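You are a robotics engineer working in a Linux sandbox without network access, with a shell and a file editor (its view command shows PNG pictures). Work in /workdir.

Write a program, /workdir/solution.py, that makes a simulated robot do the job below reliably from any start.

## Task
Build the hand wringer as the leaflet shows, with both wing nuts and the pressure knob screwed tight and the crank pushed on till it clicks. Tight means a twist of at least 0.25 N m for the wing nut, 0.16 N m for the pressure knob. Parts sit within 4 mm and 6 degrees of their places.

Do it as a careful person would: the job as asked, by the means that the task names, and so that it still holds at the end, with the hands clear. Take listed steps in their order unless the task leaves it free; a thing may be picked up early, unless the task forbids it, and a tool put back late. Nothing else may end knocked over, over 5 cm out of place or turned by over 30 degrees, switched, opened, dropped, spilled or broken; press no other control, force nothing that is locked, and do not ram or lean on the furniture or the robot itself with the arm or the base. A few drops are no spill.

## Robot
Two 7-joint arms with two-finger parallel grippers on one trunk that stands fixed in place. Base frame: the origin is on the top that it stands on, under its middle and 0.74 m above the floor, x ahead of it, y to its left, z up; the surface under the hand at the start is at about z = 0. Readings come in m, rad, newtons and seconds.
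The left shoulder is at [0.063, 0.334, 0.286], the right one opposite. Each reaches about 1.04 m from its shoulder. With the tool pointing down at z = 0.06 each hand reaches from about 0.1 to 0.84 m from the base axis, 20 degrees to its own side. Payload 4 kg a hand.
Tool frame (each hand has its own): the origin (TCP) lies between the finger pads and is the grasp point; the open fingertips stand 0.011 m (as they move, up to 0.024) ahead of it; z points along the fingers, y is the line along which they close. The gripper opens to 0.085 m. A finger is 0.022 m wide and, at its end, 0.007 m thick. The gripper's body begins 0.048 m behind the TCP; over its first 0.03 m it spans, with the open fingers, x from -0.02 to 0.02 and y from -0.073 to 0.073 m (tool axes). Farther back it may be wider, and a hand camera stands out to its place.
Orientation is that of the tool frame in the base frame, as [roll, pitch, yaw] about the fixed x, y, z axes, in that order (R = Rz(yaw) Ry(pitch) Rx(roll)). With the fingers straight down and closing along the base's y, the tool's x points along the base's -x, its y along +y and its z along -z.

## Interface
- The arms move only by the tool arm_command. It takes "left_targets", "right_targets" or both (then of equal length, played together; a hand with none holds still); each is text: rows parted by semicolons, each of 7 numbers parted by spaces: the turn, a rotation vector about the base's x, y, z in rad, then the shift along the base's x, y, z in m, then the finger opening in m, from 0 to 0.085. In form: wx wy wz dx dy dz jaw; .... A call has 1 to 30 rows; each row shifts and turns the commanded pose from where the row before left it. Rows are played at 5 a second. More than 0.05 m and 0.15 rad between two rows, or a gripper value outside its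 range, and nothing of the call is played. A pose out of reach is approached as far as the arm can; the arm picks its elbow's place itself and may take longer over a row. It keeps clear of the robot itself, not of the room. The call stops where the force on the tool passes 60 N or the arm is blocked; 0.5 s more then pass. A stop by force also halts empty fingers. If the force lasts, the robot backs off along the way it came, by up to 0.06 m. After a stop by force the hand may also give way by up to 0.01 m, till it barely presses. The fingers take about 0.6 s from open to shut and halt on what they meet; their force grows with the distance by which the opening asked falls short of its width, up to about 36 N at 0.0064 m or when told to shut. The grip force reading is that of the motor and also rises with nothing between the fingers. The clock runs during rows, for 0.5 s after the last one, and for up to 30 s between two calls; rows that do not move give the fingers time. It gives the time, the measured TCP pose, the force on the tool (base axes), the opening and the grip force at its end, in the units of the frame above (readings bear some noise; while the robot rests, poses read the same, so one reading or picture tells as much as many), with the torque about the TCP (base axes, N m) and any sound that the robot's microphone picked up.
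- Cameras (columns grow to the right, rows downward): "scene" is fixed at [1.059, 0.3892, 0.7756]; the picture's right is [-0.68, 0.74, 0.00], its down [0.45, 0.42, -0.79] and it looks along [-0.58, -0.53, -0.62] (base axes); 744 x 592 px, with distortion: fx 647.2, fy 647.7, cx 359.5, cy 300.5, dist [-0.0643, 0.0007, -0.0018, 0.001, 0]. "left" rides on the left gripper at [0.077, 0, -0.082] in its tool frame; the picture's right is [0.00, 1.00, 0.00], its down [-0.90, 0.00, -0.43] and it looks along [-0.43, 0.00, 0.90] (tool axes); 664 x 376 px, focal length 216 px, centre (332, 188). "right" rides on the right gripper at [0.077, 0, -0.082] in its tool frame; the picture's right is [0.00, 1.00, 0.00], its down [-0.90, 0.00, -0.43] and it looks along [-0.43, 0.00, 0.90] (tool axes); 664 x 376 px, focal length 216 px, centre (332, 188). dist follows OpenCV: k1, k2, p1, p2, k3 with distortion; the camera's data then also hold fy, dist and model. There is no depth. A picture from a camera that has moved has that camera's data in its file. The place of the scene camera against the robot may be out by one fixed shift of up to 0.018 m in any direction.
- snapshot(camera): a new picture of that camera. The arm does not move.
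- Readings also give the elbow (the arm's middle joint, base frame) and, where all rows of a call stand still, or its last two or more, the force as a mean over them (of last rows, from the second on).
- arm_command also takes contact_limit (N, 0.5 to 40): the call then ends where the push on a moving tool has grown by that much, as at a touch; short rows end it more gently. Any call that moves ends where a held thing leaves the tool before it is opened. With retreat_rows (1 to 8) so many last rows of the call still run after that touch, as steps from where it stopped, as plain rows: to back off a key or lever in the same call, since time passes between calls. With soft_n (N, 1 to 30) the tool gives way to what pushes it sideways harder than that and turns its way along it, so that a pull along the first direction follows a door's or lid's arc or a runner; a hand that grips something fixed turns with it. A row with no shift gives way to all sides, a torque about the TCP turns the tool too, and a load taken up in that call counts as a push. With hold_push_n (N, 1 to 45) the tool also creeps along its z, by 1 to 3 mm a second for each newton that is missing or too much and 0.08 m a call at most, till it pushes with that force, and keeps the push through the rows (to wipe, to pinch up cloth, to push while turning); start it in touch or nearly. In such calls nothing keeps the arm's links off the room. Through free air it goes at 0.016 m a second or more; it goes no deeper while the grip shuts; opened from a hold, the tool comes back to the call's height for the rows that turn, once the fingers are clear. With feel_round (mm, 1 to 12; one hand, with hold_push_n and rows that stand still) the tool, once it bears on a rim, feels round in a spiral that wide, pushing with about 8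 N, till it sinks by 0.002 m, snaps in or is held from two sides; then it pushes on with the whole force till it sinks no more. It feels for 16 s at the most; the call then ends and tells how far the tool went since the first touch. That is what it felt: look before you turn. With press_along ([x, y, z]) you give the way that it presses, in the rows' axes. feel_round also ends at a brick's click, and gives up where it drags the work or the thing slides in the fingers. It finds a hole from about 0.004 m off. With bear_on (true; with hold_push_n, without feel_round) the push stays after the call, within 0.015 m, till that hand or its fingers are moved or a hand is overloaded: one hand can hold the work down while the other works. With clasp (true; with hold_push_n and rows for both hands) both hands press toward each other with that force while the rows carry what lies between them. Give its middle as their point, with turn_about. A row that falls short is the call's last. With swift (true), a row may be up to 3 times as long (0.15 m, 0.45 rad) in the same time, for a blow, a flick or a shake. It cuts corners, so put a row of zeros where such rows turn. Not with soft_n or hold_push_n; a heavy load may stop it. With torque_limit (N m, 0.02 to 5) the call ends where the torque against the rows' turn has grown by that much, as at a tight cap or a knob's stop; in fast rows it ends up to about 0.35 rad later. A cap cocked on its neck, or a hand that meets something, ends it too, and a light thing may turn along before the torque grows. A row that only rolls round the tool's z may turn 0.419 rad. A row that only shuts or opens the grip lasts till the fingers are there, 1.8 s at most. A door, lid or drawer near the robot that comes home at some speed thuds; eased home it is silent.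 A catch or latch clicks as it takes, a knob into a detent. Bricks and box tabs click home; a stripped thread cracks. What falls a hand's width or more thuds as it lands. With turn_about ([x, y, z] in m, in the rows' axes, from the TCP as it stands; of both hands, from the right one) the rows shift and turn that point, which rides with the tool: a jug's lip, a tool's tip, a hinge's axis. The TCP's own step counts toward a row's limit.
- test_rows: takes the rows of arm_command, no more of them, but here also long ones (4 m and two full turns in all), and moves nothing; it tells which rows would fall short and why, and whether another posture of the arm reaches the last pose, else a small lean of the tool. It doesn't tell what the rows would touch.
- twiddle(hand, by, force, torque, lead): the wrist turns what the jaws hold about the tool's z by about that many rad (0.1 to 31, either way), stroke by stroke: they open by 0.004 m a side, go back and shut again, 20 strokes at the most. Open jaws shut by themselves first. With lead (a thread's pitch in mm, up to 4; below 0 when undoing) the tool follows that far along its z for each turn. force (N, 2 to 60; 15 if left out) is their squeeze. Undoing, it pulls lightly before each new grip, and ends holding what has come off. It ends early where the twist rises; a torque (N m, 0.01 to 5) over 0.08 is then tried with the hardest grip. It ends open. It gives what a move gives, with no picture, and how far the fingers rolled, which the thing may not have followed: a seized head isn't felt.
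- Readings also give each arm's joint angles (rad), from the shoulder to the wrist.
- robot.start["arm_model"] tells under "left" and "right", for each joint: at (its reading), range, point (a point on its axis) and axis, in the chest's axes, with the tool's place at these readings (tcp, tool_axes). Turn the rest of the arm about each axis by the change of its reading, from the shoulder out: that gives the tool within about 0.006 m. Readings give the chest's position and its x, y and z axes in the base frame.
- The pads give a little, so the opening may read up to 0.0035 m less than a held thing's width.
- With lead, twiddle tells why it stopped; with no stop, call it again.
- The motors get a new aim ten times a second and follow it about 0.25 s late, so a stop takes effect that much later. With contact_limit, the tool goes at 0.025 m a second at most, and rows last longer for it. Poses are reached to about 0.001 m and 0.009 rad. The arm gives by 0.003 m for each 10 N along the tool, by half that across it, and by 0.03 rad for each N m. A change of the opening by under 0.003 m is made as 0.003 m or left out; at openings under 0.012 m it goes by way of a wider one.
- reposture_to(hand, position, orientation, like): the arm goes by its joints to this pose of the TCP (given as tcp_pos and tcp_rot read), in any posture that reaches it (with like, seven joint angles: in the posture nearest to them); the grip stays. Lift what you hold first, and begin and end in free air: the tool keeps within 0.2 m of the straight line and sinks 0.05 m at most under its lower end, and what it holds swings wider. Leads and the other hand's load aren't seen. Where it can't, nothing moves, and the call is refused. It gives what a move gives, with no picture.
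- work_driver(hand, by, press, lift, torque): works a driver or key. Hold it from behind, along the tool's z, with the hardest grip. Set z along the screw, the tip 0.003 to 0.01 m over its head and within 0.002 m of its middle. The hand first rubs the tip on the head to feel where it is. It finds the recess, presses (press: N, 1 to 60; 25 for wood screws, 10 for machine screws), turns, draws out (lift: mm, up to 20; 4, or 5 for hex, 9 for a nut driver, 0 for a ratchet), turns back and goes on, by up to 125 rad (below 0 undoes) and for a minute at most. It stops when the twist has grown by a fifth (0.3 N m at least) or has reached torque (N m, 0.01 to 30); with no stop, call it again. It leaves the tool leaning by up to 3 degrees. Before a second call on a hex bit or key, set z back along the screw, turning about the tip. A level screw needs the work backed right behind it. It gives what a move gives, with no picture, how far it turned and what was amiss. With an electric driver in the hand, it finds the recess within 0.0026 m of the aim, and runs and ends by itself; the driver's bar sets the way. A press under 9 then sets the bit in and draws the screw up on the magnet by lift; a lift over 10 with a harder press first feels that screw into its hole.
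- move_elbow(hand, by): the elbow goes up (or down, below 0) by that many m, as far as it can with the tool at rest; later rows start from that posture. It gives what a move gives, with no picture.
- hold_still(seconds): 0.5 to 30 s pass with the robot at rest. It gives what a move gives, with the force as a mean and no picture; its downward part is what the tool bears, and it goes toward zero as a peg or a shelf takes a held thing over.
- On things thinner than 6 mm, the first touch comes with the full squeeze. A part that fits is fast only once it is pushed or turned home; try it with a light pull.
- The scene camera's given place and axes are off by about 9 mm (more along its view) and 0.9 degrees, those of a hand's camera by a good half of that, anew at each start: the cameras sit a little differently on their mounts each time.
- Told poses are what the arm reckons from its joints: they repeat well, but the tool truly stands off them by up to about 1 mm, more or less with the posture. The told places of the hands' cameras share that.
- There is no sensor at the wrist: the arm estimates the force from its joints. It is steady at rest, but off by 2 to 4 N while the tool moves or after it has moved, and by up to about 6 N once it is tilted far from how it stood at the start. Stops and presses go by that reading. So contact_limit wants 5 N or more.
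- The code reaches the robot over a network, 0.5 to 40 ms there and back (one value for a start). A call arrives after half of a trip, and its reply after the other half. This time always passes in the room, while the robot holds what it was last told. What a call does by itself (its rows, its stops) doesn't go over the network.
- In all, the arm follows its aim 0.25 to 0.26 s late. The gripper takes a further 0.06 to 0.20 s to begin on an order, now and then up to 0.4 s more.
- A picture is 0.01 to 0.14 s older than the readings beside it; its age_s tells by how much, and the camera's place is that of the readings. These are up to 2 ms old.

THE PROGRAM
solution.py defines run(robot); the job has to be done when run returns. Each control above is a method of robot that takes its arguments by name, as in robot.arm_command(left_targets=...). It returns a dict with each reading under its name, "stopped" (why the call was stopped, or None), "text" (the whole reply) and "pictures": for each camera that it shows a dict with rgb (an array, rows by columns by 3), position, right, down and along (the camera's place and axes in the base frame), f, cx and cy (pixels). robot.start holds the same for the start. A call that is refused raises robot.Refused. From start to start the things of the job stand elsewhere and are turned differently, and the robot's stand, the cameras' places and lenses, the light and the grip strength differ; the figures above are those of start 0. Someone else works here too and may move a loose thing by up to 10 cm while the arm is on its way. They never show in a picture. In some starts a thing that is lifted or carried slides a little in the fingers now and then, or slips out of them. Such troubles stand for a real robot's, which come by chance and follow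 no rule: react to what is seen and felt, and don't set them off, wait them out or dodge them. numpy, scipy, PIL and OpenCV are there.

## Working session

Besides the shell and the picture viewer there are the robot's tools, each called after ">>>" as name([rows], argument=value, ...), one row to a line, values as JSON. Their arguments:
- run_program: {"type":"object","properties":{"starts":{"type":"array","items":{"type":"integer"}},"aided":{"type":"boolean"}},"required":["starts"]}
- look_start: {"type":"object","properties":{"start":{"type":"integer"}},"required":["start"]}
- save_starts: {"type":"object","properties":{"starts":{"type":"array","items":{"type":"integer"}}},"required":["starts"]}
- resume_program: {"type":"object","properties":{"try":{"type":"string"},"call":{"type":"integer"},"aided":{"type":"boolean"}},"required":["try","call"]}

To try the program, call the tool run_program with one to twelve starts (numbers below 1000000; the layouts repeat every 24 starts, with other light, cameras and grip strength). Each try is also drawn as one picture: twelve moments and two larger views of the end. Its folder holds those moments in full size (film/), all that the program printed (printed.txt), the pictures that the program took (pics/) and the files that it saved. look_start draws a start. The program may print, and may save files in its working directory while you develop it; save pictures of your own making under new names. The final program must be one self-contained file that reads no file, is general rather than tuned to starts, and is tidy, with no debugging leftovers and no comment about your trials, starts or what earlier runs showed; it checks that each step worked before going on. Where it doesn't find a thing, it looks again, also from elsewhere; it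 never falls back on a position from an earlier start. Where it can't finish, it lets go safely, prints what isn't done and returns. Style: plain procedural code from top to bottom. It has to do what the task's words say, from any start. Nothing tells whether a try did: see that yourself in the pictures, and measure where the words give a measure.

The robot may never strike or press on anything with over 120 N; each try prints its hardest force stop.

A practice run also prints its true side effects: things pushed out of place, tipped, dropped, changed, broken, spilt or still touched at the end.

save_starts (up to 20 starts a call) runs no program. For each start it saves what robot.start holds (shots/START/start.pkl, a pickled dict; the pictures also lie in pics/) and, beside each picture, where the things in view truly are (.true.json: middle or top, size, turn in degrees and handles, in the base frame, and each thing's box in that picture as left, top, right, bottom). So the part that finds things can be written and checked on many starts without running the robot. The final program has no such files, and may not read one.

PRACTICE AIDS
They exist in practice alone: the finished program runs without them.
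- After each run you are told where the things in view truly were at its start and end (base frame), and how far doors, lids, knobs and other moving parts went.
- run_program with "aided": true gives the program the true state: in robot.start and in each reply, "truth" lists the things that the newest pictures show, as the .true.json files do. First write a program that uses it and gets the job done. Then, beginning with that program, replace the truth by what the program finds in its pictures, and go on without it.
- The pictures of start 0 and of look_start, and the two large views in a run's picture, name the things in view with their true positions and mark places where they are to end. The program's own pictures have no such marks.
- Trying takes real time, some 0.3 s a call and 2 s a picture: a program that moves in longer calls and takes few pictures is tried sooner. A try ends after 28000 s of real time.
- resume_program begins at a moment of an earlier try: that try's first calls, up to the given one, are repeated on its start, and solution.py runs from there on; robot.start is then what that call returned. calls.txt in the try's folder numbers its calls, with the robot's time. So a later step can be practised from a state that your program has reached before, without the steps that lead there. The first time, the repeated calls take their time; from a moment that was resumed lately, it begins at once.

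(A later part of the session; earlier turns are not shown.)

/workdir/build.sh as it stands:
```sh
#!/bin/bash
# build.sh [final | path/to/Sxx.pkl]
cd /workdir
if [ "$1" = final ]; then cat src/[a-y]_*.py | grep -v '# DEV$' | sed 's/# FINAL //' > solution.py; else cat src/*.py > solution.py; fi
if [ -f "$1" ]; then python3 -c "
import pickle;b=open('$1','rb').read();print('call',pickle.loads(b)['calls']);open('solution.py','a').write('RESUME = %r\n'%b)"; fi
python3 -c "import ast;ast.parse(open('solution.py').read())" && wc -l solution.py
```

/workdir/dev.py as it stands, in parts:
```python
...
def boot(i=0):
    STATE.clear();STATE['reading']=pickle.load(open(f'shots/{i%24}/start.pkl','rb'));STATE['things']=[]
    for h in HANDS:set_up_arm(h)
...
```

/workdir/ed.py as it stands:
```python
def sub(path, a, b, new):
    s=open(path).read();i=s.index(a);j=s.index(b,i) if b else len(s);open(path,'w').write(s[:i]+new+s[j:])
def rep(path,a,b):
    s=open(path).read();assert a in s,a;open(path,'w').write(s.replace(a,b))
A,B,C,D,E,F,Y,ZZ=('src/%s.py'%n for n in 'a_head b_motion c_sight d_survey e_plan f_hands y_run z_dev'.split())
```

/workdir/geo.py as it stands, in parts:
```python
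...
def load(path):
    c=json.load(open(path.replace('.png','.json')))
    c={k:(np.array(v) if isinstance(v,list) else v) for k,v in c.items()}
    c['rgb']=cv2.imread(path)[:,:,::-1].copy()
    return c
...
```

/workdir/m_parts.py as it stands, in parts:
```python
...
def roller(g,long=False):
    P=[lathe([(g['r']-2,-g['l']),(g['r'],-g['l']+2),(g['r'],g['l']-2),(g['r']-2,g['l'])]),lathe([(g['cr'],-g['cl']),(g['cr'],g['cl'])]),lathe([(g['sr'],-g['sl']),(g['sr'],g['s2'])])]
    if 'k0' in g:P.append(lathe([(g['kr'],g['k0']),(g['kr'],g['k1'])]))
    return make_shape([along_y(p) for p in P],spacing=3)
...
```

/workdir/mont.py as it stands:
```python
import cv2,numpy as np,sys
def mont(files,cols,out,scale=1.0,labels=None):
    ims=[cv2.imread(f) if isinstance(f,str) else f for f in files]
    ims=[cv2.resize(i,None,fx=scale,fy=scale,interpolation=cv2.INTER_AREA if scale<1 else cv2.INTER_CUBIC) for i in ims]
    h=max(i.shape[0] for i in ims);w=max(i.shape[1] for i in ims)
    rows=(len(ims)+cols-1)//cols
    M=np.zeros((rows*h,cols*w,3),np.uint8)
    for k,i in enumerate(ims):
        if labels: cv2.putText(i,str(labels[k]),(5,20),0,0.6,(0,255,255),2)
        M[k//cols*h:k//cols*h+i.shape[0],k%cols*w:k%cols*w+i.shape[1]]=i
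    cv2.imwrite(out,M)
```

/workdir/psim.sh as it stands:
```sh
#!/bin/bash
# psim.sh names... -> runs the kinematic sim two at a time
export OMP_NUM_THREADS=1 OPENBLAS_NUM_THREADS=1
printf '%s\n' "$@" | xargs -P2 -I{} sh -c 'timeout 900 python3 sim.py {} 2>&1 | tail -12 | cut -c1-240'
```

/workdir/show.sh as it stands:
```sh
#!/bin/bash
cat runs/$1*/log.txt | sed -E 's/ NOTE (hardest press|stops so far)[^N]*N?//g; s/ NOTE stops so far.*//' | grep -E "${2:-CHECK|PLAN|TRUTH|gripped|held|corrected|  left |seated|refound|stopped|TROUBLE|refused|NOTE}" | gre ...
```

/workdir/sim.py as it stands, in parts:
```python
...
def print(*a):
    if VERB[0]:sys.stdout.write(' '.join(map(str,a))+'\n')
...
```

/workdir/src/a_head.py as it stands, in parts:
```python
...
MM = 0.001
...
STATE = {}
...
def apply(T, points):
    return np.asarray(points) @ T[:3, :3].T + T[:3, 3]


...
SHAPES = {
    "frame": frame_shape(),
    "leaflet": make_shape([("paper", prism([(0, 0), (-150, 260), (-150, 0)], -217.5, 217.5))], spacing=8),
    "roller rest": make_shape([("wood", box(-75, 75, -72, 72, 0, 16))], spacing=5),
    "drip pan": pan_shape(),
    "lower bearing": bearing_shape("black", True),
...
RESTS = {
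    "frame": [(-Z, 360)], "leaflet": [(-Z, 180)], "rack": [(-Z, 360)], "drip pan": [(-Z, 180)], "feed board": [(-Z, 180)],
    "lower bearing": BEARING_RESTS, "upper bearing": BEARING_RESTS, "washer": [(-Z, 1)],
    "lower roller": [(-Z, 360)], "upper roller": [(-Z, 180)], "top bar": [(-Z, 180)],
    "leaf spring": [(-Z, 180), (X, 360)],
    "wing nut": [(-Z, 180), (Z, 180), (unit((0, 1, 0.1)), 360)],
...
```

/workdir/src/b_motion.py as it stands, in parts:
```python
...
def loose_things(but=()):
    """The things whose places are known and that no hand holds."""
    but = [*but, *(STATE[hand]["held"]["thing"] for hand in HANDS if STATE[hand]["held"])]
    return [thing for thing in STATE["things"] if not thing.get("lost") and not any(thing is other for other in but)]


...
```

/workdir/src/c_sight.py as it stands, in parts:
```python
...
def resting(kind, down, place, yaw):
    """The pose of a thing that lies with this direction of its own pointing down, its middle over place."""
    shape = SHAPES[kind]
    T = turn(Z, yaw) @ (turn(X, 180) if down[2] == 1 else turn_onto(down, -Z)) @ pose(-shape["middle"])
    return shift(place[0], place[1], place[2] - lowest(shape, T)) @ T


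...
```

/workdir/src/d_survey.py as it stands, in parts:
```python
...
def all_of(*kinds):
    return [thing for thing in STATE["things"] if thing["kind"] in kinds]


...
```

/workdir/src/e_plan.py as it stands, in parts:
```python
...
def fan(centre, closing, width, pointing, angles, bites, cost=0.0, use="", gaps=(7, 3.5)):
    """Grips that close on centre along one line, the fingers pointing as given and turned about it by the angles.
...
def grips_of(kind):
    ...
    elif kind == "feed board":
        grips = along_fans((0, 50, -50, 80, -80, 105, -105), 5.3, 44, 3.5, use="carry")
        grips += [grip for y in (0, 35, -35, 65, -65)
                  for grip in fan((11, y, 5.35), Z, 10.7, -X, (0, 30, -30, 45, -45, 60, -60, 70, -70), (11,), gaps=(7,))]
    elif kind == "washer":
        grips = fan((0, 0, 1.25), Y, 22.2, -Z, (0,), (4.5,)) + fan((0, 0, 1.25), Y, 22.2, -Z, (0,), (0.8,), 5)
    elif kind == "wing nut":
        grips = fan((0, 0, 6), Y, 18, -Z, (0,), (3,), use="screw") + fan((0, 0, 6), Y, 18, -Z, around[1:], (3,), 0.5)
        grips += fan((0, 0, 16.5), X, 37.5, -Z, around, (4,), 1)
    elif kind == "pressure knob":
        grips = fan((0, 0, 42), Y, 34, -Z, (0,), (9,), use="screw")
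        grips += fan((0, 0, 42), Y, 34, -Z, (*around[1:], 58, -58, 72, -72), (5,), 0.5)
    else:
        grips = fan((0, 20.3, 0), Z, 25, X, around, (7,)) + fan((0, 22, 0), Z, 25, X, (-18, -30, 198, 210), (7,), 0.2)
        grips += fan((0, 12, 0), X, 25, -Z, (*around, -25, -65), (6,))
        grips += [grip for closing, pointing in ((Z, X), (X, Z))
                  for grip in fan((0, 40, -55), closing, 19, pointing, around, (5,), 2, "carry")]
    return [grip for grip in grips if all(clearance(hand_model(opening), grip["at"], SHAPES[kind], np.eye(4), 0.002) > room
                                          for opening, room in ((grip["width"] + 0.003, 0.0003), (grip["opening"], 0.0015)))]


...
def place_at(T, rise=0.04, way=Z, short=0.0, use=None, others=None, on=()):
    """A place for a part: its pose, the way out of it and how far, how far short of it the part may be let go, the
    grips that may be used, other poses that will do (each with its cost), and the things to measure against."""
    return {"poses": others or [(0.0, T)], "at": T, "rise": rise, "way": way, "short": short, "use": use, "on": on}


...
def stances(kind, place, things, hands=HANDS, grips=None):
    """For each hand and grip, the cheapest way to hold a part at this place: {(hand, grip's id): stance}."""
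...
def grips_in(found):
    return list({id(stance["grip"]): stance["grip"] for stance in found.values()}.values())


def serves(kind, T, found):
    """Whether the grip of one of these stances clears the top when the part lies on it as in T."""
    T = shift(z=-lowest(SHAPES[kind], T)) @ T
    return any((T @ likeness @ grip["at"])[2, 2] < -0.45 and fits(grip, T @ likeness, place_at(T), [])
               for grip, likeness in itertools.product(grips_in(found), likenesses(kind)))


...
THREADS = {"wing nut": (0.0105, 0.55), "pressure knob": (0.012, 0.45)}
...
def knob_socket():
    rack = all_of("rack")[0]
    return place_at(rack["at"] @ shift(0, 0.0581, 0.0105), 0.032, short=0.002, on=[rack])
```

```bash
cd /workdir; V=1 python3 sim.py 007_start44 | grep -A1 "plan pressure" | grep -v "^--" | head -8 | cut -c1-200; cat > t13.py <<'EOF'
exec(open('dev.py').read())
STATE.update(pickle.load(open('v/sim_007_start44.pkl','rb')))
k='pressure knob';th=all_of(k)[0];things=loose_things([th]);print(th['at'][2,:3])
s=stances(k,place_at(th['at']),things);e=stances(k,knob_socket(),things)
for d in (s,e):print(sorted({tuple(g['at'][:3,2].round(2).tolist()) for g in grips_in(d)}))
for down,_ in RESTS[k]:
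    T=resting(k,down,(0,0,0),0);print(down,serves(k,T,s),serves(k,T,e))
EOF
python3 t13.py
```

```text
plan pressure knob 8 48
PLAN pressure knob [('right', 0.0, 0.0), ('right', 0.1, 0.0)]  [-0.  0.  1.] [ 0.     0.    23.662] [ 0.22 -0.04  0.05]
plan pressure knob 8 48
PLAN pressure knob [('right', 0.1, 0.0), ('right', 0.1, 0.0)]  [-0.  0.  1.] [ 0.     0.    23.662] [ 0.22 -0.04  0.05]
plan pressure knob 8 48
PLAN pressure knob [('right', 0.1, 0.0), ('right', 0.1, 0.0)]  [-0.  0.  1.] [ 0.     0.    23.662] [ 0.22 -0.04  0.05]
plan pressure knob 8 48
PLAN pressure knob [('right', 0.1, 0.0), ('right', 0.1, 0.0)]  [-0.  0.  1.] [ 0.     0.    23.662] [ 0.22 -0.04  0.05]
[ 0. -0. -1.]
[(-0.0, 0.0, 1.0)]
[(-0.95, 0.0, -0.31), (-0.85, 0.0, -0.53), (-0.71, 0.0, -0.71), (0.0, 0.0, -1.0), (0.71, 0.0, -0.71), (0.85, 0.0, -0.53), (0.95, 0.0, -0.31)]
[1. 0. 0.] False True
[0. 0. 1.] True False
[ 0.932  0.    -0.363] False True
```

```bash
cd /workdir; python3 - <<'EOF'
from ed import *
rep(E,'''58, -58, 72, -72), (5,), 0.5)
''','''58, -58, 72, -72), (5,), 0.5)
        grips += fan((0, 0, 12), Y, 8, -Z, (135, -135, 120, -120), (4,), 1, "carry")
''')
EOF
./psim.sh 007_start44 019_start{48,49,50,51,52}:100
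```

```text
007_start44 sim 1087 cpu 61 
019_start48:100 sim 1107 cpu 73 
    upper roller x1 3s refused no way
    FATAL wing nut: the wing nut couldn't be brought to its place
    wing nut x12 6s 
019_start49:100 sim 931 cpu 77 
    upper bearing x2 14s SIM short right none ['line_up', 'go', 'travel', 'glide']
    FATAL wing nut: the wing nut couldn't be brought to its place
    wing nut x12 8s 
019_start50:100 sim 1189 cpu 113 
    lower bearing x5 30s 
    FATAL wing nut: the wing nut couldn't be brought to its place
    wing nut x12 8s 
019_start51:100 sim 1393 cpu 213 
    lower bearing x5 54s 
    upper bearing x11 90s 
    FATAL wing nut: the wing nut couldn't be brought to its place
    wing nut x12 8s 
019_start52:100 sim 298 cpu 369 
    FATAL lower bearing: the lower bearing couldn't be brought to its place
    lower bearing x12 364s TROUBLE the right hand found no way to its goal
```

```bash
cd /workdir; cat > t15.py <<'EOF'
exec(open('dev.py').read())
boot(0)
for k in sys.argv[1:]:
    G=grips_of(k);R=[resting(k,d,(0,0,0),0) for d,_ in RESTS[k]]
    ok=[{i for i,g in enumerate(G) if serves(k,T,{0:{'grip':g}})} for T in R]
    print(k,len(G))
    for (d,_),a,T in zip(RESTS[k],ok,R):print('  ',np.round(d,2),'com z %.1f'%(apply(T,SHAPES[k]['middle'])[2]/MM),[len(a&b) for b in ok],'goal grips',sum(G[i]['use'] in('screw',) if k in THREADS else G[i]['use']=='' for i in a))
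EOF
python3 t15.py "wing nut" "pressure knob" "lower bearing" "upper bearing" crank "leaf spring" washer; V=1 python3 sim.py 019_start52:100 2>&1 | head -12 | cut -c1-220 & sleep 100; kill %1
```

```text
wing nut 64
   [-0. -0. -1.] com z 10.6 [16, 0, 0] goal grips 4
   [0. 0. 1.] com z 10.6 [0, 16, 0] goal grips 0
   [0.  1.  0.1] com z 9.0 [0, 0, 8] goal grips 0
pressure knob 60
   [1. 0. 0.] com z 17.0 [52, 12, 32] goal grips 0
   [0. 0. 1.] com z 25.0 [12, 16, 0] goal grips 0
   [ 0.93  0.   -0.36] com z 12.2 [32, 0, 32] goal grips 0
lower bearing 304
   [-0. -0. -1.] com z 13.0 [144, 0, 48, 8] goal grips 120
   [0. 0. 1.] com z 13.0 [0, 96, 48, 8] goal grips 72
   [1. 0. 0.] com z 18.5 [48, 48, 144, 0] goal grips 144
   [0. 1. 0.] com z 14.8 [8, 8, 0, 32] goal grips 0
upper bearing 304
   [-0. -0. -1.] com z 13.0 [144, 0, 48, 8] goal grips 120
   [0. 0. 1.] com z 13.0 [0, 96, 48, 8] goal grips 72
   [1. 0. 0.] com z 18.5 [48, 48, 144, 0] goal grips 144
   [0. 1. 0.] com z 14.8 [8, 8, 0, 32] goal grips 0
crank 112
   [1. 0. 0.] com z 12.5 [24, 0, 6] goal grips 12
   [-1. -0. -0.] com z 12.5 [0, 24, 6] goal grips 12
   [-0. -1. -0.] com z 34.0 [6, 6, 40] goal grips 16
leaf spring 192
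   [-0. -0. -1.] com z 9.6 [132, 0] goal grips 84
   [1. 0. 0.] com z 12.0 [0, 0] goal grips 0
washer 8
   [-0. -0. -1.] com z 1.2 [4] goal grips 4
```

```bash
cd /workdir; pkill -f sim.py; python3 - <<'EOF'
from ed import *
rep(E,'''grips += fan((0, 0, 16.5), X, 37.5, -Z, around, (4,), 1)''','''grips += fan((0, 0, 16.5), X, 37.5, -Z, around, (4,), 1) + fan((0, 0, 15), X, 38, -Z, (60, -60), (1,), 1)''')
EOF
python3 t15.py "wing nut"; ./build.sh; (V=1 timeout 400 python3 -u sim.py 019_start52:100 > v/s1.txt 2>&1; V=1 timeout 400 python3 -u sim.py 019_start51:100 > v/s2.txt 2>&1; ./psim.sh 019_start{48,49,50,51,52,53,54,55}:{1,2} 007_start{39,41,44,45}:{1,2} > v/s3.txt 2>&1 ) > /dev/null 2>&1 &
```

```text
wing nut 72
   [-0. -0. -1.] com z 10.6 [20, 0, 4] goal grips 4
   [0. 0. 1.] com z 10.6 [0, 16, 0] goal grips 0
   [0.  1.  0.1] com z 9.0 [4, 0, 16] goal grips 0
2089 solution.py
```

>>> run_program(starts=[56,57,58,59,60,61,62,64,66,67,70,71], aided=true)

```text
start 56: the program ran to its end; ended at 266 s after 99 calls; force stops 0; side effects: none; picture: runs/020_start56/film.png
truly, at the start (base frame, m): drip pan middle [0.357, 0.173, 0.011], turned -148.0 degrees; lower bearing middle [0.183, -0.39, 0.013], turned 153.0 degrees; upper bearing middle [0.557, -0.542, 0.013], turned 167.0 degrees; lower bearing middle [0.469, -0.323, 0.013], turned -2.0 degrees; upper bearing middle [0.529, -0.399, 0.013], turned -103.0 degrees; lower roller middle [0.349, -0.522, 0.026], turned 92.0 degrees; upper roller middle [0.369, -0.601, 0.026], turned 92.0 degrees; leaf spring middle [0.375, 0.045, 0.01], turned -180.0 degrees; top bar middle [0.42, -0.749, 0.01], turned -164.0 degrees; wringer washer middle [0.538, -0.272, 0.017], turned 90.0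 degrees; wringer washer middle [0.538, -0.218, 0.017], turned 90.0 degrees; feed board middle [0.393, -0.067, 0.006], turned -6.0 degrees; wing nut middle [0.516, -0.451, 0.011], turned 33.0 degrees; wing nut middle [0.441, -0.415, 0.011], turned 67.0 degrees; pressure knob middle [0.384, -0.036, 0.028], turned 105.0 degrees; wringer crank middle [0.581, 0.0, 0.012], turned -105.0 degrees
truly, at the end (base frame, m): drip pan middle [0.319, -0.291, 0.03], turned 93.0 degrees; lower bearing middle [0.183, -0.39, 0.013], turned 153.0 degrees; upper bearing middle [0.557, -0.542, 0.013], turned 167.0 degrees; lower bearing middle [0.469, -0.323, 0.013], turned -2.0 degrees; upper bearing middle [0.529, -0.399, 0.013], turned -103.0 degrees; lower roller middle [0.349, -0.522, 0.026], turned 92.0 degrees; upper roller middle [0.369, -0.601, 0.026], turned 92.0 degrees; leaf spring middle [0.375, 0.045, 0.01], turned -180.0 degrees; top bar middle [0.42, -0.749, 0.01], turned -164.0 degrees; wringer washer middle [0.538, -0.272, 0.017], turned 90.0 degrees; wringer washer middle [0.538, -0.218, 0.017], turned 90.0 degrees; feed board middle [0.393, -0.067, 0.006], turned -6.0 degrees; wing nut middle [0.516, -0.451, 0.011], turned 33.0 degrees; wing nut middle [0.441, -0.415, 0.011], turned 67.0 degrees; pressure knob middle [0.384, -0.036, 0.028], turned 105.0 degrees; wringer crank middle [0.581, 0.0, 0.012], turned -105.0 degrees
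Trying again: the drip pan slipped out of the fingers.
Stopped: the drip pan wasn't found again. Not done: drip pan, lower bearing, lower bearing, lower roller, upper roller, upper bearing, upper bearing, leaf spring, top bar, washer, washer, wing nut, wing nut, pressure knob, feed board, crank.

start 57: the program ran to its end; ended at 1719 s after 794 calls; force stops 0; side effects: none; picture: runs/020_start57/film.png
truly, at the start (base frame, m): drip pan middle [0.401, 0.209, 0.011], turned 12.0 degrees; lower bearing middle [0.251, -0.467, 0.013], turned 166.0 degrees; upper bearing middle [0.228, -0.406, 0.013], turned -165.0 degrees; lower bearing middle [0.382, -0.1, 0.013], turned 143.0 degrees; upper bearing middle [0.563, -0.148, 0.013], turned -145.0 degrees; lower roller middle [0.368, -0.579, 0.026], turned 93.0 degrees; upper roller middle [0.389, -0.658, 0.026], turned 93.0 degrees; leaf spring middle [0.309, 0.069, 0.01], turned 12.0 degrees; top bar middle [0.37, -0.814, 0.01], turned 8.0 degrees; wringer washer middle [0.525, -0.348, 0.017], turned 81.0 degrees; wringer washer middle [0.533, -0.294, 0.017], turned 81.0 degrees; feed board middle [0.36, -0.02, 0.006], turned -180.0 degrees; wing nut middle [0.436, -0.504, 0.011], turned 154.0 degrees; wing nut middle [0.481, -0.141, 0.011], turned -103.0 degrees; pressure knob middle [0.344, -0.04, 0.028], turned -122.0 degrees; wringer crank middle [0.489, 0.063, 0.012], turned 88.0 degrees
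truly, at the end (base frame, m): drip pan middle [0.325, -0.288, 0.027], turned 90.0 degrees; lower bearing middle [0.326, -0.179, 0.069], turned -90.0 degrees; upper bearing middle [0.325, -0.402, 0.127], turned -90.0 degrees; lower bearing middle [0.325, -0.403, 0.069], turned 90.0 degrees; upper bearing middle [0.325, -0.178, 0.127], turned 90.0 degrees; lower roller middle [0.325, -0.275, 0.078], turned 0.0 degrees; upper roller middle [0.324, -0.291, 0.118], turned -180.0 degrees; leaf spring middle [0.326, -0.291, 0.149], turned -90.0 degrees; top bar middle [0.325, -0.29, 0.175], turned -90.0 degrees; wringer washer middle [0.306, -0.178, 0.178], turned -71.0 degrees; wringer washer middle [0.344, -0.402, 0.178], turned -36.0 degrees; feed board middle [0.381, -0.29, 0.086], turned -90.0 degrees; wing nut middle [0.344, -0.402, 0.19], turned -110.0 degrees; wing nut middle [0.306, -0.178, 0.19], turned 117.0 degrees; pressure knob middle [0.325, -0.29, 0.185], turned 118.0 degrees; wringer crank middle [0.326, -0.11, 0.052], turned 0.0 degrees
The wringer is built.

start 58: the program ran to its end; ended at 1736 s after 825 calls; force stops 0; side effects: none; picture: runs/020_start58/film.png
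truly, at the start (base frame, m): drip pan middle [0.39, 0.227, 0.011], turned 44.0 degrees; lower bearing middle [0.559, -0.659, 0.013], turned -77.0 degrees; upper bearing middle [0.542, -0.376, 0.013], turned 171.0 degrees; lower bearing middle [0.453, -0.416, 0.013], turned 22.0 degrees; upper bearing middle [0.534, -0.479, 0.013], turned -59.0 degrees; lower roller middle [0.318, -0.54, 0.026], turned 95.0 degrees; upper roller middle [0.343, -0.618, 0.026], turned 95.0 degrees; leaf spring middle [0.277, 0.06, 0.01], turned 175.0 degrees; top bar middle [0.282, -0.796, 0.01], turned -148.0 degrees; wringer washer middle [0.535, -0.238, 0.017], turned 96.0 degrees; wringer washer middle [0.529, -0.184, 0.017], turned 96.0 degrees; feed board middle [0.328, -0.01, 0.006], turned 178.0 degrees; wing nut middle [0.455, -0.282, 0.011], turned -86.0 degrees; wing nut middle [0.456, -0.12, 0.011], turned 94.0 degrees; pressure knob middle [0.31, -0.062, 0.017], turned -121.0 degrees; wringer crank middle [0.579, -0.017, 0.012], turned -46.0 degrees
truly, at the end (base frame, m): drip pan middle [0.326, -0.288, 0.027], turned -90.0 degrees; lower bearing middle [0.325, -0.403, 0.069], turned 90.0 degrees; upper bearing middle [0.325, -0.403, 0.127], turned -90.0 degrees; lower bearing middle [0.326, -0.179, 0.069], turned 90.0 degrees; upper bearing middle [0.325, -0.179, 0.127], turned 90.0 degrees; lower roller middle [0.325, -0.275, 0.078], turned 0.0 degrees; upper roller middle [0.324, -0.292, 0.118], turned 0.0 degrees; leaf spring middle [0.326, -0.291, 0.149], turned 90.0 degrees; top bar middle [0.325, -0.29, 0.175], turned -90.0 degrees; feed board middle [0.381, -0.289, 0.086], turned 90.0 degrees; wing nut middle [0.344, -0.402, 0.19], turned 75.0 degrees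; wing nut middle [0.306, -0.178, 0.19], turned -55.0 degrees; pressure knob middle [0.325, -0.29, 0.185], turned -67.0 degrees; wringer crank middle [0.324, -0.11, 0.052], turned -180.0 degrees; roller rest middle [0.339, -0.579, 0.008], turned 95.0 degrees; leaflet middle [0.015, -0.673, 0.133], turned 90.0 degrees
The wringer is built.

start 59: the program ran to its end; ended at 1739 s after 824 calls; force stops 0; side effects: none; picture: runs/020_start59/film.png
truly, at the start (base frame, m): drip pan middle [0.44, 0.249, 0.011], turned -73.0 degrees; lower bearing middle [0.541, -0.366, 0.013], turned 97.0 degrees; upper bearing middle [0.229, -0.317, 0.013], turned 13.0 degrees; lower bearing middle [0.529, -0.428, 0.013], turned -50.0 degrees; upper bearing middle [0.605, -0.383, 0.013], turned 29.0 degrees; lower roller middle [0.355, -0.513, 0.026], turned 100.0 degrees; upper roller middle [0.386, -0.589, 0.026], turned 100.0 degrees; leaf spring middle [0.425, 0.095, 0.01], turned -180.0 degrees; top bar middle [0.446, -0.751, 0.01], turned -14.0 degrees; wringer washer middle [0.577, -0.218, 0.017], turned 89.0 degrees; wringer washer middle [0.577, -0.164, 0.017], turned 89.0 degrees; feed board middle [0.396, -0.001, 0.006], turned 175.0 degrees; wing nut middle [0.403, -0.065, 0.011], turned -167.0 degrees; wing nut middle [0.511, -0.126, 0.011], turned 47.0 degrees; pressure knob middle [0.59, 0.026, 0.017], turned -173.0 degrees; wringer crank middle [0.61, 0.109, 0.012], turned -114.0 degrees
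truly, at the end (base frame, m): drip pan middle [0.375, -0.241, 0.027], turned 90.0 degrees; lower bearing middle [0.376, -0.129, 0.069], turned 90.0 degrees; upper bearing middle [0.375, -0.352, 0.126], turned 90.0 degrees; lower bearing middle [0.375, -0.352, 0.069], turned 90.0 degrees; upper bearing middle [0.375, -0.128, 0.127], turned -90.0 degrees; lower roller middle [0.375, -0.225, 0.078], turned 0.0 degrees; upper roller middle [0.374, -0.242, 0.118], turned -180.0 degrees; leaf spring middle [0.377, -0.242, 0.149], turned 90.0 degrees; top bar middle [0.375, -0.24, 0.175], turned 90.0 degrees; wringer washer middle [0.355, -0.127, 0.178], turned -90.0 degrees; wringer washer middle [0.395, -0.352, 0.178], turned -60.0 degrees; feed board middle [0.431, -0.24, 0.086], turned -90.0 degrees; wing nut middle [0.394, -0.352, 0.19], turned -93.0 degrees; wing nut middle [0.356, -0.128, 0.19], turned 128.0 degrees; pressure knob middle [0.375, -0.24, 0.185], turned -60.0 degrees; wringer crank middle [0.374, -0.06, 0.052], turned 180.0 degrees
The wringer is built.

start 60: the program ran to its end; ended at 1226 s after 463 calls; force stops 0; side effects: none; picture: runs/020_start60/film.png
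truly, at the start (base frame, m): drip pan middle [0.353, 0.215, 0.011], turned 17.0 degrees; lower bearing middle [0.21, -0.333, 0.013], turned -36.0 degrees; upper bearing middle [0.547, -0.43, 0.013], turned -131.0 degrees; lower bearing middle [0.454, -0.409, 0.013], turned 48.0 degrees; upper bearing middle [0.584, -0.539, 0.013], turned -106.0 degrees; lower roller middle [0.388, -0.542, 0.026], turned 90.0 degrees; upper roller middle [0.404, -0.622, 0.026], turned 90.0 degrees; leaf spring middle [0.433, 0.05, 0.01], turned 170.0 degrees; top bar middle [0.341, -0.754, 0.01], turned -20.0 degrees; wringer washer middle [0.513, -0.273, 0.017], turned 69.0 degrees; wringer washer middle [0.532, -0.222, 0.017], turned 69.0 degrees; feed board middle [0.337, -0.051, 0.006], turned -167.0 degrees; wing nut middle [0.506, -0.361, 0.011], turned -78.0 degrees; wing nut middle [0.443, -0.213, 0.011], turned 82.0 degrees; pressure knob middle [0.428, -0.066, 0.017], turned 104.0 degrees; wringer crank middle [0.528, -0.058, 0.012], turned 180.0 degrees
truly, at the end (base frame, m): drip pan middle [0.325, -0.287, 0.027], turned 90.0 degrees; lower bearing middle [0.222, 0.022, 0.019], turned -127.0 degrees; upper bearing middle [0.547, -0.43, 0.013], turned -131.0 degrees; lower bearing middle [0.454, -0.409, 0.013], turned 48.0 degrees; upper bearing middle [0.584, -0.539, 0.013], turned -106.0 degrees; lower roller middle [0.388, -0.542, 0.026], turned 90.0 degrees; upper roller middle [0.404, -0.622, 0.026], turned 90.0 degrees; leaf spring middle [0.433, 0.05, 0.01], turned 170.0 degrees; top bar middle [0.341, -0.754, 0.01], turned -20.0 degrees; wringer washer middle [0.513, -0.273, 0.017], turned 69.0 degrees; wringer washer middle [0.532, -0.222, 0.017], turned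 69.0 degrees; feed board middle [0.337, -0.051, 0.006], turned -167.0 degrees; wing nut middle [0.506, -0.361, 0.011], turned -78.0 degrees; wing nut middle [0.443, -0.213, 0.011], turned 82.0 degrees; pressure knob middle [0.428, -0.066, 0.017], turned 104.0 degrees; wringer crank middle [0.528, -0.058, 0.012], turned 180.0 degrees
Trying again: the right hand found no way to its goal.
Stopped: the lower bearing couldn't be brought to its place. Not done: lower bearing, lower bearing, lower roller, upper roller, upper bearing, upper bearing, leaf spring, top bar, washer, washer, wing nut, wing nut, pressure knob, feed board, crank.

start 61: the program ran to its end; ended at 1717 s after 790 calls; force stops 0; side effects: none; picture: runs/020_start61/film.png
truly, at the start (base frame, m): drip pan middle [0.385, 0.155, 0.011], turned -169.0 degrees; lower bearing middle [0.446, -0.46, 0.013], turned 104.0 degrees; upper bearing middle [0.528, -0.535, 0.013], turned -6.0 degrees; lower bearing middle [0.295, -0.459, 0.013], turned -114.0 degrees; upper bearing middle [0.528, -0.434, 0.013], turned -101.0 degrees; lower roller middle [0.344, -0.567, 0.026], turned 99.0 degrees; upper roller middle [0.374, -0.643, 0.026], turned 99.0 degrees; leaf spring middle [0.203, -0.108, 0.01], turned -176.0 degrees; top bar middle [0.404, -0.772, 0.01], turned 13.0 degrees; wringer washer middle [0.478, -0.268, 0.017], turned 82.0 degrees; wringer washer middle [0.486, -0.215, 0.017], turned 82.0 degrees; feed board middle [0.233, 0.008, 0.006], turned 172.0 degrees; wing nut middle [0.484, -0.347, 0.011], turned -145.0 degrees; wing nut middle [0.427, -0.052, 0.011], turned -133.0 degrees; pressure knob middle [0.241, 0.094, 0.017], turned -106.0 degrees; wringer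 crank middle [0.443, 0.04, 0.012], turned 167.0 degrees
truly, at the end (base frame, m): drip pan middle [0.325, -0.288, 0.027], turned -90.0 degrees; lower bearing middle [0.325, -0.403, 0.069], turned 90.0 degrees; upper bearing middle [0.325, -0.403, 0.127], turned 90.0 degrees; lower bearing middle [0.326, -0.179, 0.069], turned -90.0 degrees; upper bearing middle [0.325, -0.179, 0.127], turned 90.0 degrees; lower roller middle [0.325, -0.275, 0.078], turned 0.0 degrees; upper roller middle [0.324, -0.292, 0.118], turned 180.0 degrees; leaf spring middle [0.326, -0.29, 0.149], turned -90.0 degrees; top bar middle [0.325, -0.29, 0.175], turned 90.0 degrees; wringer washer middle [0.343, -0.402, 0.178], turned -38.0 degrees; wringer washer middle [0.306, -0.178, 0.178], turned -68.0 degrees; feed board middle [0.382, -0.29, 0.086], turned 90.0 degrees; wing nut middle [0.344, -0.402, 0.19], turned 68.0 degrees; wing nut middle [0.306, -0.178, 0.19], turned -66.0 degrees; pressure knob middle [0.325, -0.29, 0.185], turned 132.0 degrees; wringer crank middle [0.326, -0.11, 0.052], turned 0.0 degrees
The wringer is built.

start 62: the program ran to its end; ended at 2352 s after 1113 calls; force stops 0; side effects: none; picture: runs/020_start62/film.png
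truly, at the start (base frame, m): drip pan middle [0.264, 0.207, 0.011], turned 6.0 degrees; lower bearing middle [0.314, -0.059, 0.013], turned 84.0 degrees; upper bearing middle [0.523, -0.32, 0.013], turned -172.0 degrees; lower bearing middle [0.489, 0.019, 0.013], turned -90.0 degrees; upper bearing middle [0.408, -0.398, 0.013], turned 129.0 degrees; lower roller middle [0.362, -0.488, 0.026], turned 89.0 degrees; upper roller middle [0.378, -0.568, 0.026], turned 89.0 degrees; leaf spring middle [0.345, 0.104, 0.01], turned -178.0 degrees; top bar middle [0.348, -0.695, 0.01], turned -4.0 degrees; wringer washer middle [0.508, -0.244, 0.017], turned 96.0 degrees; wringer washer middle [0.502, -0.191, 0.017], turned 96.0 degrees; feed board middle [0.258, 0.031, 0.006], turned -173.0 degrees; wing nut middle [0.427, -0.14, 0.011], turned 86.0 degrees; wing nut middle [0.408, -0.045, 0.011], turned -125.0 degrees; pressure knob middle [0.205, -0.017, 0.017], turned 126.0 degrees; wringer crank middle [0.406, -0.268, 0.012], turned 112.0 degrees
truly, at the end (base frame, m): drip pan middle [0.276, -0.24, 0.027], turned 90.0 degrees; lower bearing middle [0.275, -0.352, 0.069], turned 90.0 degrees; upper bearing middle [0.275, -0.128, 0.127], turned 90.0 degrees; lower bearing middle [0.276, -0.129, 0.069], turned 90.0 degrees; upper bearing middle [0.275, -0.352, 0.127], turned -90.0 degrees; lower roller middle [0.275, -0.225, 0.078], turned 0.0 degrees; upper roller middle [0.274, -0.242, 0.118], turned -180.0 degrees; leaf spring middle [0.276, -0.24, 0.149], turned 90.0 degrees; top bar middle [0.276, -0.239, 0.175], turned -90.0 degrees; wringer washer middle [0.294, -0.351, 0.178], turned -38.0 degrees; wringer washer middle [0.256, -0.128, 0.178], turned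 -32.0 degrees; feed board middle [0.331, -0.239, 0.086], turned 90.0 degrees; wing nut middle [0.256, -0.128, 0.19], turned -43.0 degrees; wing nut middle [0.294, -0.352, 0.19], turned -99.0 degrees; pressure knob middle [0.46, -0.02, 0.016], turned 90.0 degrees; wringer crank middle [0.276, -0.06, 0.052], turned 0.0 degrees
Trying again: the leaf spring slipped out of the fingers.
Trying again: the top bar slipped out of the fingers.
FATAL the pressure knob couldn't be brought to its place

start 64: the program ran to its end; ended at 2041 s after 958 calls; force stops 0; side effects: none; picture: runs/020_start64/film.png
truly, at the start (base frame, m): drip pan middle [0.27, 0.117, 0.011], turned 179.0 degrees; lower bearing middle [0.408, -0.39, 0.013], turned 154.0 degrees; upper bearing middle [0.197, -0.45, 0.013], turned 175.0 degrees; lower bearing middle [0.398, -0.322, 0.013], turned -5.0 degrees; upper bearing middle [0.469, -0.334, 0.013], turned 169.0 degrees; lower roller middle [0.289, -0.535, 0.026], turned 79.0 degrees; upper roller middle [0.291, -0.617, 0.026], turned 79.0 degrees; leaf spring middle [0.278, 0.054, 0.01], turned 179.0 degrees; top bar middle [0.353, -0.8, 0.01], turned -137.0 degrees; wringer washer middle [0.461, -0.251, 0.017], turned 86.0 degrees; wringer washer middle [0.465, -0.197, 0.017], turned 86.0 degrees; feed board middle [0.261, -0.033, 0.006], turned 165.0 degrees; wing nut middle [0.193, -0.124, 0.011], turned -8.0 degrees; wing nut middle [0.473, 0.032, 0.011], turned -99.0 degrees; pressure knob middle [0.448, -0.098, 0.016], turned 98.0 degrees; wringer crank middle [0.391, 0.218, 0.012], turned 174.0 degrees
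truly, at the end (base frame, m): drip pan middle [0.275, -0.291, 0.027], turned -90.0 degrees; lower bearing middle [0.275, -0.403, 0.069], turned 90.0 degrees; upper bearing middle [0.275, -0.178, 0.127], turned -90.0 degrees; lower bearing middle [0.276, -0.178, 0.069], turned -90.0 degrees; upper bearing middle [0.275, -0.402, 0.127], turned -90.0 degrees; lower roller middle [0.275, -0.275, 0.078], turned 0.0 degrees; upper roller middle [0.274, -0.292, 0.118], turned -180.0 degrees; leaf spring middle [0.276, -0.29, 0.149], turned 90.0 degrees; top bar middle [0.275, -0.29, 0.175], turned -90.0 degrees; wringer washer middle [0.256, -0.178, 0.178], turned -95.0 degrees; wringer washer middle [0.294, -0.402, 0.178], turned -65.0 degrees; feed board middle [0.332, -0.29, 0.086], turned -90.0 degrees; wing nut middle [0.294, -0.402, 0.19], turned -110.0 degrees; wing nut middle [0.256, -0.178, 0.19], turned 115.0 degrees; pressure knob middle [0.275, -0.29, 0.185], turned -45.0 degrees; wringer crank middle [0.274, -0.11, 0.052], turned -180.0 degrees
Trying again: the right hand found no way to its goal.
Trying again: the right hand found no way to its goal.
Trying again: the right hand found no way to its goal.
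The wringer is built.

start 66: the program ran to its end; ended at 1736 s after 831 calls; force stops 0; side effects: none; picture: runs/020_start66/film.png
truly, at the start (base frame, m): drip pan middle [0.408, 0.188, 0.011], turned 139.0 degrees; lower bearing middle [0.442, -0.475, 0.013], turned -135.0 degrees; upper bearing middle [0.543, -0.444, 0.013], turned 60.0 degrees; lower bearing middle [0.235, -0.483, 0.013], turned -81.0 degrees; upper bearing middle [0.443, -0.247, 0.013], turned -83.0 degrees; lower roller middle [0.35, -0.556, 0.026], turned 96.0 degrees; upper roller middle [0.375, -0.634, 0.026], turned 96.0 degrees; leaf spring middle [0.468, 0.061, 0.01], turned -176.0 degrees; top bar middle [0.431, -0.782, 0.01], turned 3.0 degrees; wringer washer middle [0.52, -0.368, 0.017], turned 77.0 degrees; wringer washer middle [0.532, -0.316, 0.017], turned 77.0 degrees; feed board middle [0.338, -0.028, 0.006], turned -175.0 degrees; wing nut middle [0.561, -0.174, 0.011], turned -128.0 degrees; wing nut middle [0.192, -0.16, 0.011], turned -2.0 degrees; pressure knob middle [0.363, -0.015, 0.028], turned -152.0 degrees; wringer crank middle [0.548, -0.036, 0.012], turned -109.0 degrees
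truly, at the end (base frame, m): drip pan middle [0.325, -0.289, 0.027], turned 90.0 degrees; lower bearing middle [0.326, -0.179, 0.069], turned 90.0 degrees; upper bearing middle [0.325, -0.179, 0.127], turned 90.0 degrees; lower bearing middle [0.325, -0.403, 0.069], turned -90.0 degrees; upper bearing middle [0.325, -0.403, 0.127], turned -90.0 degrees; lower roller middle [0.325, -0.275, 0.078], turned 0.0 degrees; upper roller middle [0.324, -0.292, 0.118], turned 180.0 degrees; leaf spring middle [0.326, -0.291, 0.149], turned -90.0 degrees; top bar middle [0.325, -0.29, 0.175], turned 90.0 degrees; wringer washer middle [0.306, -0.178, 0.178], turned -70.0 degrees; wringer washer middle [0.345, -0.402, 0.178], turned -36.0 degrees; feed board middle [0.381, -0.29, 0.086], turned -90.0 degrees; wing nut middle [0.306, -0.178, 0.19], turned 123.0 degrees; wing nut middle [0.344, -0.402, 0.19], turned -118.0 degrees; pressure knob middle [0.325, -0.29, 0.185], turned -61.0 degrees; wringer crank middle [0.325, -0.11, 0.052], turned 0.0 degrees
The wringer is built.

start 67: the program ran to its end; ended at 421 s after 159 calls; force stops 0; side effects: none; picture: runs/020_start67/film.png
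truly, at the start (base frame, m): drip pan middle [0.124, 0.208, 0.011], turned 52.0 degrees; lower bearing middle [0.694, -0.138, 0.013], turned 117.0 degrees; upper bearing middle [0.485, -0.052, 0.013], turned 39.0 degrees; lower bearing middle [0.602, -0.054, 0.013], turned 51.0 degrees; upper bearing middle [0.272, 0.024, 0.013], turned -82.0 degrees; lower roller middle [0.569, -0.307, 0.026], turned 131.0 degrees; upper roller middle [0.634, -0.356, 0.026], turned 131.0 degrees; leaf spring middle [0.168, 0.107, 0.01], turned -130.0 degrees; top bar middle [0.768, -0.465, 0.01], turned -132.0 degrees; wringer washer middle [0.523, 0.014, 0.017], turned 126.0 degrees; wringer washer middle [0.491, 0.058, 0.017], turned 126.0 degrees; feed board middle [0.197, 0.05, 0.006], turned -136.0 degrees; wing nut middle [0.213, -0.028, 0.011], turned -167.0 degrees; wing nut middle [0.432, -0.019, 0.011], turned 110.0 degrees; pressure knob middle [0.584, 0.027, 0.017], turned 111.0 degrees; wringer crank middle [0.359, 0.23, 0.012], turned -153.0 degrees
truly, at the end (base frame, m): drip pan middle [0.401, -0.153, 0.027], turned 135.0 degrees; lower bearing middle [0.32, -0.073, 0.069], turned 134.0 degrees; upper bearing middle [0.485, -0.052, 0.013], turned 39.0 degrees; lower bearing middle [0.479, -0.231, 0.069], turned 135.0 degrees; upper bearing middle [0.272, 0.024, 0.013], turned -82.0 degrees; lower roller middle [0.569, -0.307, 0.026], turned 131.0 degrees; upper roller middle [0.634, -0.356, 0.026], turned 131.0 degrees; leaf spring middle [0.168, 0.107, 0.01], turned -130.0 degrees; top bar middle [0.768, -0.465, 0.01], turned -132.0 degrees; wringer washer middle [0.523, 0.014, 0.017], turned 126.0 degrees; wringer washer middle [0.491, 0.058, 0.017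], turned 126.0 degrees; feed board middle [0.197, 0.05, 0.006], turned -136.0 degrees; wing nut middle [0.213, -0.028, 0.011], turned -167.0 degrees; wing nut middle [0.432, -0.019, 0.011], turned 110.0 degrees; pressure knob middle [0.584, 0.027, 0.017], turned 111.0 degrees; wringer crank middle [0.359, 0.23, 0.012], turned -153.0 degrees
Stopped: no grip was found that moves the lower roller. Not done: lower roller, upper roller, upper bearing, upper bearing, leaf spring, top bar, washer, washer, wing nut, wing nut, pressure knob, feed board, crank.

start 70: the program ran to its end; ended at 362 s after 160 calls; force stops 0; side effects: none; picture: runs/020_start70/film.png
truly, at the start (base frame, m): drip pan middle [0.32, 0.187, 0.011], turned 1.0 degrees; lower bearing middle [0.313, -0.19, 0.013], turned 97.0 degrees; upper bearing middle [0.255, -0.423, 0.013], turned -63.0 degrees; lower bearing middle [0.347, -0.304, 0.013], turned 136.0 degrees; upper bearing middle [0.322, -0.364, 0.013], turned -76.0 degrees; lower roller middle [0.243, -0.489, 0.026], turned 90.0 degrees; upper roller middle [0.26, -0.569, 0.026], turned 90.0 degrees; leaf spring middle [0.225, 0.095, 0.01], turned -180.0 degrees; top bar middle [0.256, -0.693, 0.01], turned -157.0 degrees; wringer washer middle [0.404, -0.19, 0.017], turned 91.0 degrees; wringer washer middle [0.403, -0.136, 0.017], turned 91.0 degrees; feed board middle [0.212, 0.031, 0.006], turned 177.0 degrees; wing nut middle [0.317, -0.11, 0.011], turned -37.0 degrees; wing nut middle [0.108, -0.047, 0.011], turned 154.0 degrees; pressure knob middle [0.276, 0.037, 0.028], turned 48.0 degrees; wringer crank middle [0.096, 0.163, 0.012], turned -156.0 degrees
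truly, at the end (base frame, m): drip pan middle [0.174, -0.241, 0.027], turned 89.0 degrees; lower bearing middle [0.175, -0.128, 0.069], turned 90.0 degrees; upper bearing middle [0.255, -0.423, 0.013], turned -63.0 degrees; lower bearing middle [0.175, -0.352, 0.069], turned 90.0 degrees; upper bearing middle [0.322, -0.364, 0.013], turned -76.0 degrees; lower roller middle [0.243, -0.489, 0.026], turned 90.0 degrees; upper roller middle [0.26, -0.569, 0.026], turned 90.0 degrees; leaf spring middle [0.225, 0.095, 0.01], turned -180.0 degrees; top bar middle [0.256, -0.693, 0.01], turned -157.0 degrees; wringer washer middle [0.404, -0.19, 0.017], turned 91.0 degrees; wringer washer middle [0.403, -0.136, 0.017], turned 91.0 degrees; feed board middle [0.212, 0.031, 0.006], turned 177.0 degrees; wing nut middle [0.317, -0.11, 0.011], turned -37.0 degrees; wing nut middle [0.108, -0.047, 0.011], turned 154.0 degrees; pressure knob middle [0.276, 0.037, 0.028], turned 48.0 degrees; wringer crank middle [0.096, 0.163, 0.012], turned -156.0 degrees
Stopped: no grip was found that moves the lower roller. Not done: lower roller, upper roller, upper bearing, upper bearing, leaf spring, top bar, washer, washer, wing nut, wing nut, pressure knob, feed board, crank.

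start 71: the program ran to its end; ended at 353 s after 161 calls; force stops 0; side effects: none; picture: runs/020_start71/film.png
truly, at the start (base frame, m): drip pan middle [0.385, 0.152, 0.011], turned 2.0 degrees; lower bearing middle [0.361, -0.376, 0.013], turned -3.0 degrees; upper bearing middle [0.479, -0.38, 0.013], turned -15.0 degrees; lower bearing middle [0.34, -0.284, 0.013], turned -42.0 degrees; upper bearing middle [0.436, -0.464, 0.013], turned 113.0 degrees; lower roller middle [0.205, -0.535, 0.026], turned 101.0 degrees; upper roller middle [0.237, -0.61, 0.026], turned 101.0 degrees; leaf spring middle [0.335, 0.039, 0.01], turned 176.0 degrees; top bar middle [0.307, -0.777, 0.01], turned -2.0 degrees; wringer washer middle [0.452, -0.275, 0.017], turned 105.0 degrees; wringer washer middle [0.439, -0.222, 0.017], turned 105.0 degrees; feed board middle [0.26, -0.02, 0.006], turned -180.0 degrees; wing nut middle [0.068, -0.163, 0.011], turned -82.0 degrees; wing nut middle [0.443, -0.087, 0.011], turned -167.0 degrees; pressure knob middle [0.316, -0.093, 0.017], turned -109.0 degrees; wringer crank middle [0.187, 0.113, 0.012], turned -179.0 degrees
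truly, at the end (base frame, m): drip pan middle [0.225, -0.291, 0.027], turned 90.0 degrees; lower bearing middle [0.226, -0.178, 0.069], turned -90.0 degrees; upper bearing middle [0.479, -0.38, 0.013], turned -15.0 degrees; lower bearing middle [0.225, -0.402, 0.069], turned -89.0 degrees; upper bearing middle [0.436, -0.464, 0.013], turned 113.0 degrees; lower roller middle [0.205, -0.535, 0.026], turned 101.0 degrees; upper roller middle [0.237, -0.61, 0.026], turned 101.0 degrees; leaf spring middle [0.335, 0.039, 0.01], turned 176.0 degrees; top bar middle [0.307, -0.777, 0.01], turned -2.0 degrees; wringer washer middle [0.452, -0.275, 0.017], turned 105.0 degrees; wringer washer middle [0.439, -0.222, 0.017], turned 105.0 degrees; feed board middle [0.26, -0.02, 0.006], turned -180.0 degrees; wing nut middle [0.068, -0.163, 0.011], turned -82.0 degrees; wing nut middle [0.443, -0.087, 0.011], turned -167.0 degrees; pressure knob middle [0.316, -0.093, 0.017], turned -109.0 degrees; wringer crank middle [0.187, 0.113, 0.012], turned -179.0 degrees
Stopped: no grip was found that moves the lower roller. Not done: lower roller, upper roller, upper bearing, upper bearing, leaf spring, top bar, washer, washer, wing nut, wing nut, pressure knob, feed board, crank.
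```

```bash
cd /workdir
cat v/s3.txt | cut -c1-200 | head -50; for s in 60 62 64; do echo == $s; grep "PLAN\|TROUBLE\|refound\|FATAL" runs/020_start$s/log.txt | sed -E 's/  +/ /g' | awk -v s=$s 's==60 && NR>2 && NR<16 || s==62 && /knob/ && c++<10 || s==64 && /TROUBLE/ {print p"\n"$0} {p=""; if(s==64 && /PLAN/)q=$0; if(s==64)p=q}' | grep -v '^$' | cut -c1-170; done
```

```text
019_start48:1 sim 1174 cpu 81 
    upper roller x1 4s refused no way
019_start48:2 sim 1122 cpu 84 
    upper roller x1 4s refused no way
019_start49:2 sim 1065 cpu 73 
019_start49:1 sim 1173 cpu 84 
019_start50:1 sim 1213 cpu 70 
    feed board x4 6s 
019_start50:2 sim 1185 cpu 67 
019_start51:1 sim 1144 cpu 93 
019_start51:2 sim 1153 cpu 103 
019_start52:1 sim 1121 cpu 92 
    pressure knob x5 22s 
019_start52:2 sim 1123 cpu 89 
019_start53:1 sim 1140 cpu 84 
019_start53:2 sim 1104 cpu 77 
019_start54:2 sim 1045 cpu 61 
019_start54:1 sim 1201 cpu 85 
019_start55:1 sim 1123 cpu 81 
019_start55:2 sim 1116 cpu 77 
007_start39:1 sim 1179 cpu 85 
007_start39:2 sim 1198 cpu 83 
007_start41:1 sim 1171 cpu 95 
007_start41:2 sim 1256 cpu 114 
007_start44:1 sim 1112 cpu 78 
007_start44:2 sim 1134 cpu 82 
007_start45:1 sim 1198 cpu 103 
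007_start45:2 sim 1165 cpu 90 
== 60
PLAN drip pan [('right', 0.0, 0.0), ('right', 0.5, 0.0)] [ 0. 0. -1.] [ 0. 14. 28.568] 
refound drip pan 1.81 moved [-0.068 0.008 -0.119] 180.0 low -1.1
PLAN drip pan [('right', 0.0, 0.0), ('right', 0.5, 0.0)] [ 0. 0. -1.] [ 0. 14. 28.568] 
refound drip pan 1.77 moved [0.106 0.022 0.33 ] 179.9 low -0.8
PLAN drip pan [('right', 0.0, 0.0), ('right', 0.5, 0.0)] [ 0. 0. -1.] [ 0. 14. 28.568] 
refound drip pan 1.81 moved [ 0.066 -0.063 -0.359] 0.1 low -1.2
PLAN drip pan [('right', 0.0, 0.0), ('right', 0.5, 0.0)] [ 0. 0. -1.] [ 0. 14. 28.568] 
refound drip pan 1.82 moved [ 0.018 -0.018 -0.063] 179.9 low -1.2
PLAN drip pan [('right', 0.0, 0.0), ('right', 0.5, 0.0)] [ 0. 0. -1.] [ 0. 14. 28.568] 
refound drip pan 1.82 moved [-0.044 -0.09 0.228] 0.1 low -1.0
PLAN drip pan [('right', 0.0, 0.0), ('right', 0.5, 0.0)] [ 0. 0. -1.] [ 0. 14. 28.568] 
refound drip pan 1.20 moved [ 2.933 -5.43 1.002] 178.7 low -0.0
PLAN lower bearing [('left', 0.3, 0.0), ('left', 0.3, 0.0)] [-0.342 0. -0.94 ] [ 7.779 0. 34.371] [0.22 0.02 0. ]
== 62
refound pressure knob 1.77 moved [0.872 0.17 0.372] 1.0 low 0.0
PLAN pressure knob [('right', 0.1, 0.0), ('right', 0.0, 0.0)] [-1. 0. -0.] [18.338 0. 42. ] [ 0.442 -0.002 0.017]
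refound pressure knob 1.81 moved [ 0.289 0.172 -0.344] 0.8 low -0.3
PLAN pressure knob [('right', 1.3, 0.0), ('right', 1.3, 0.0)] [-0.707 0. -0.707] [12.967 0. 54.967] 
refound pressure knob 1.71 moved [ 1.597 1.374 -0.679] 179.8 low -0.5
refound pressure knob 1.69 moved [-25.325 74.685 -10.308] 179.8 low 0.1
PLAN pressure knob [('right', 1.3, 0.0), ('right', 1.3, 0.0)] carry [-0.707 0. 0.707] [14.482 0. -2.482] [ 0.442 -0.002 0.017]
refound pressure knob 1.66 moved [-0.37 0.169 -1.057] 1.6 low -1.0
PLAN pressure knob [('right', 1.3, 0.0), ('right', 1.3, 0.0)] [ 0.707 0. -0.707] [-12.967 0. 54.967] 
refound pressure knob 1.80 moved [-1.163 -2.881 -1.279] 179.8 low -1.1
== 64
PLAN lower roller [('right', 1.8, 0.0), ('right', 0.7, 0.0)] [ 0. -0.259 -0.966] [ 0. -9.952 15.109] 
TROUBLE the right hand found no way to its goal
PLAN pressure knob [('right', 1.0, 0.0), ('right', 2.1, 0.0)] [ 0.848 0. -0.53 ] [-15.552 0. 51.718] 
TROUBLE the right hand found no way to its goal
PLAN pressure knob [('right', 0.7, 0.0), ('right', 2.1, 0.0)] [ 0.848 0. -0.53 ] [-15.552 0. 51.718] 
TROUBLE the right hand found no way to its goal
```

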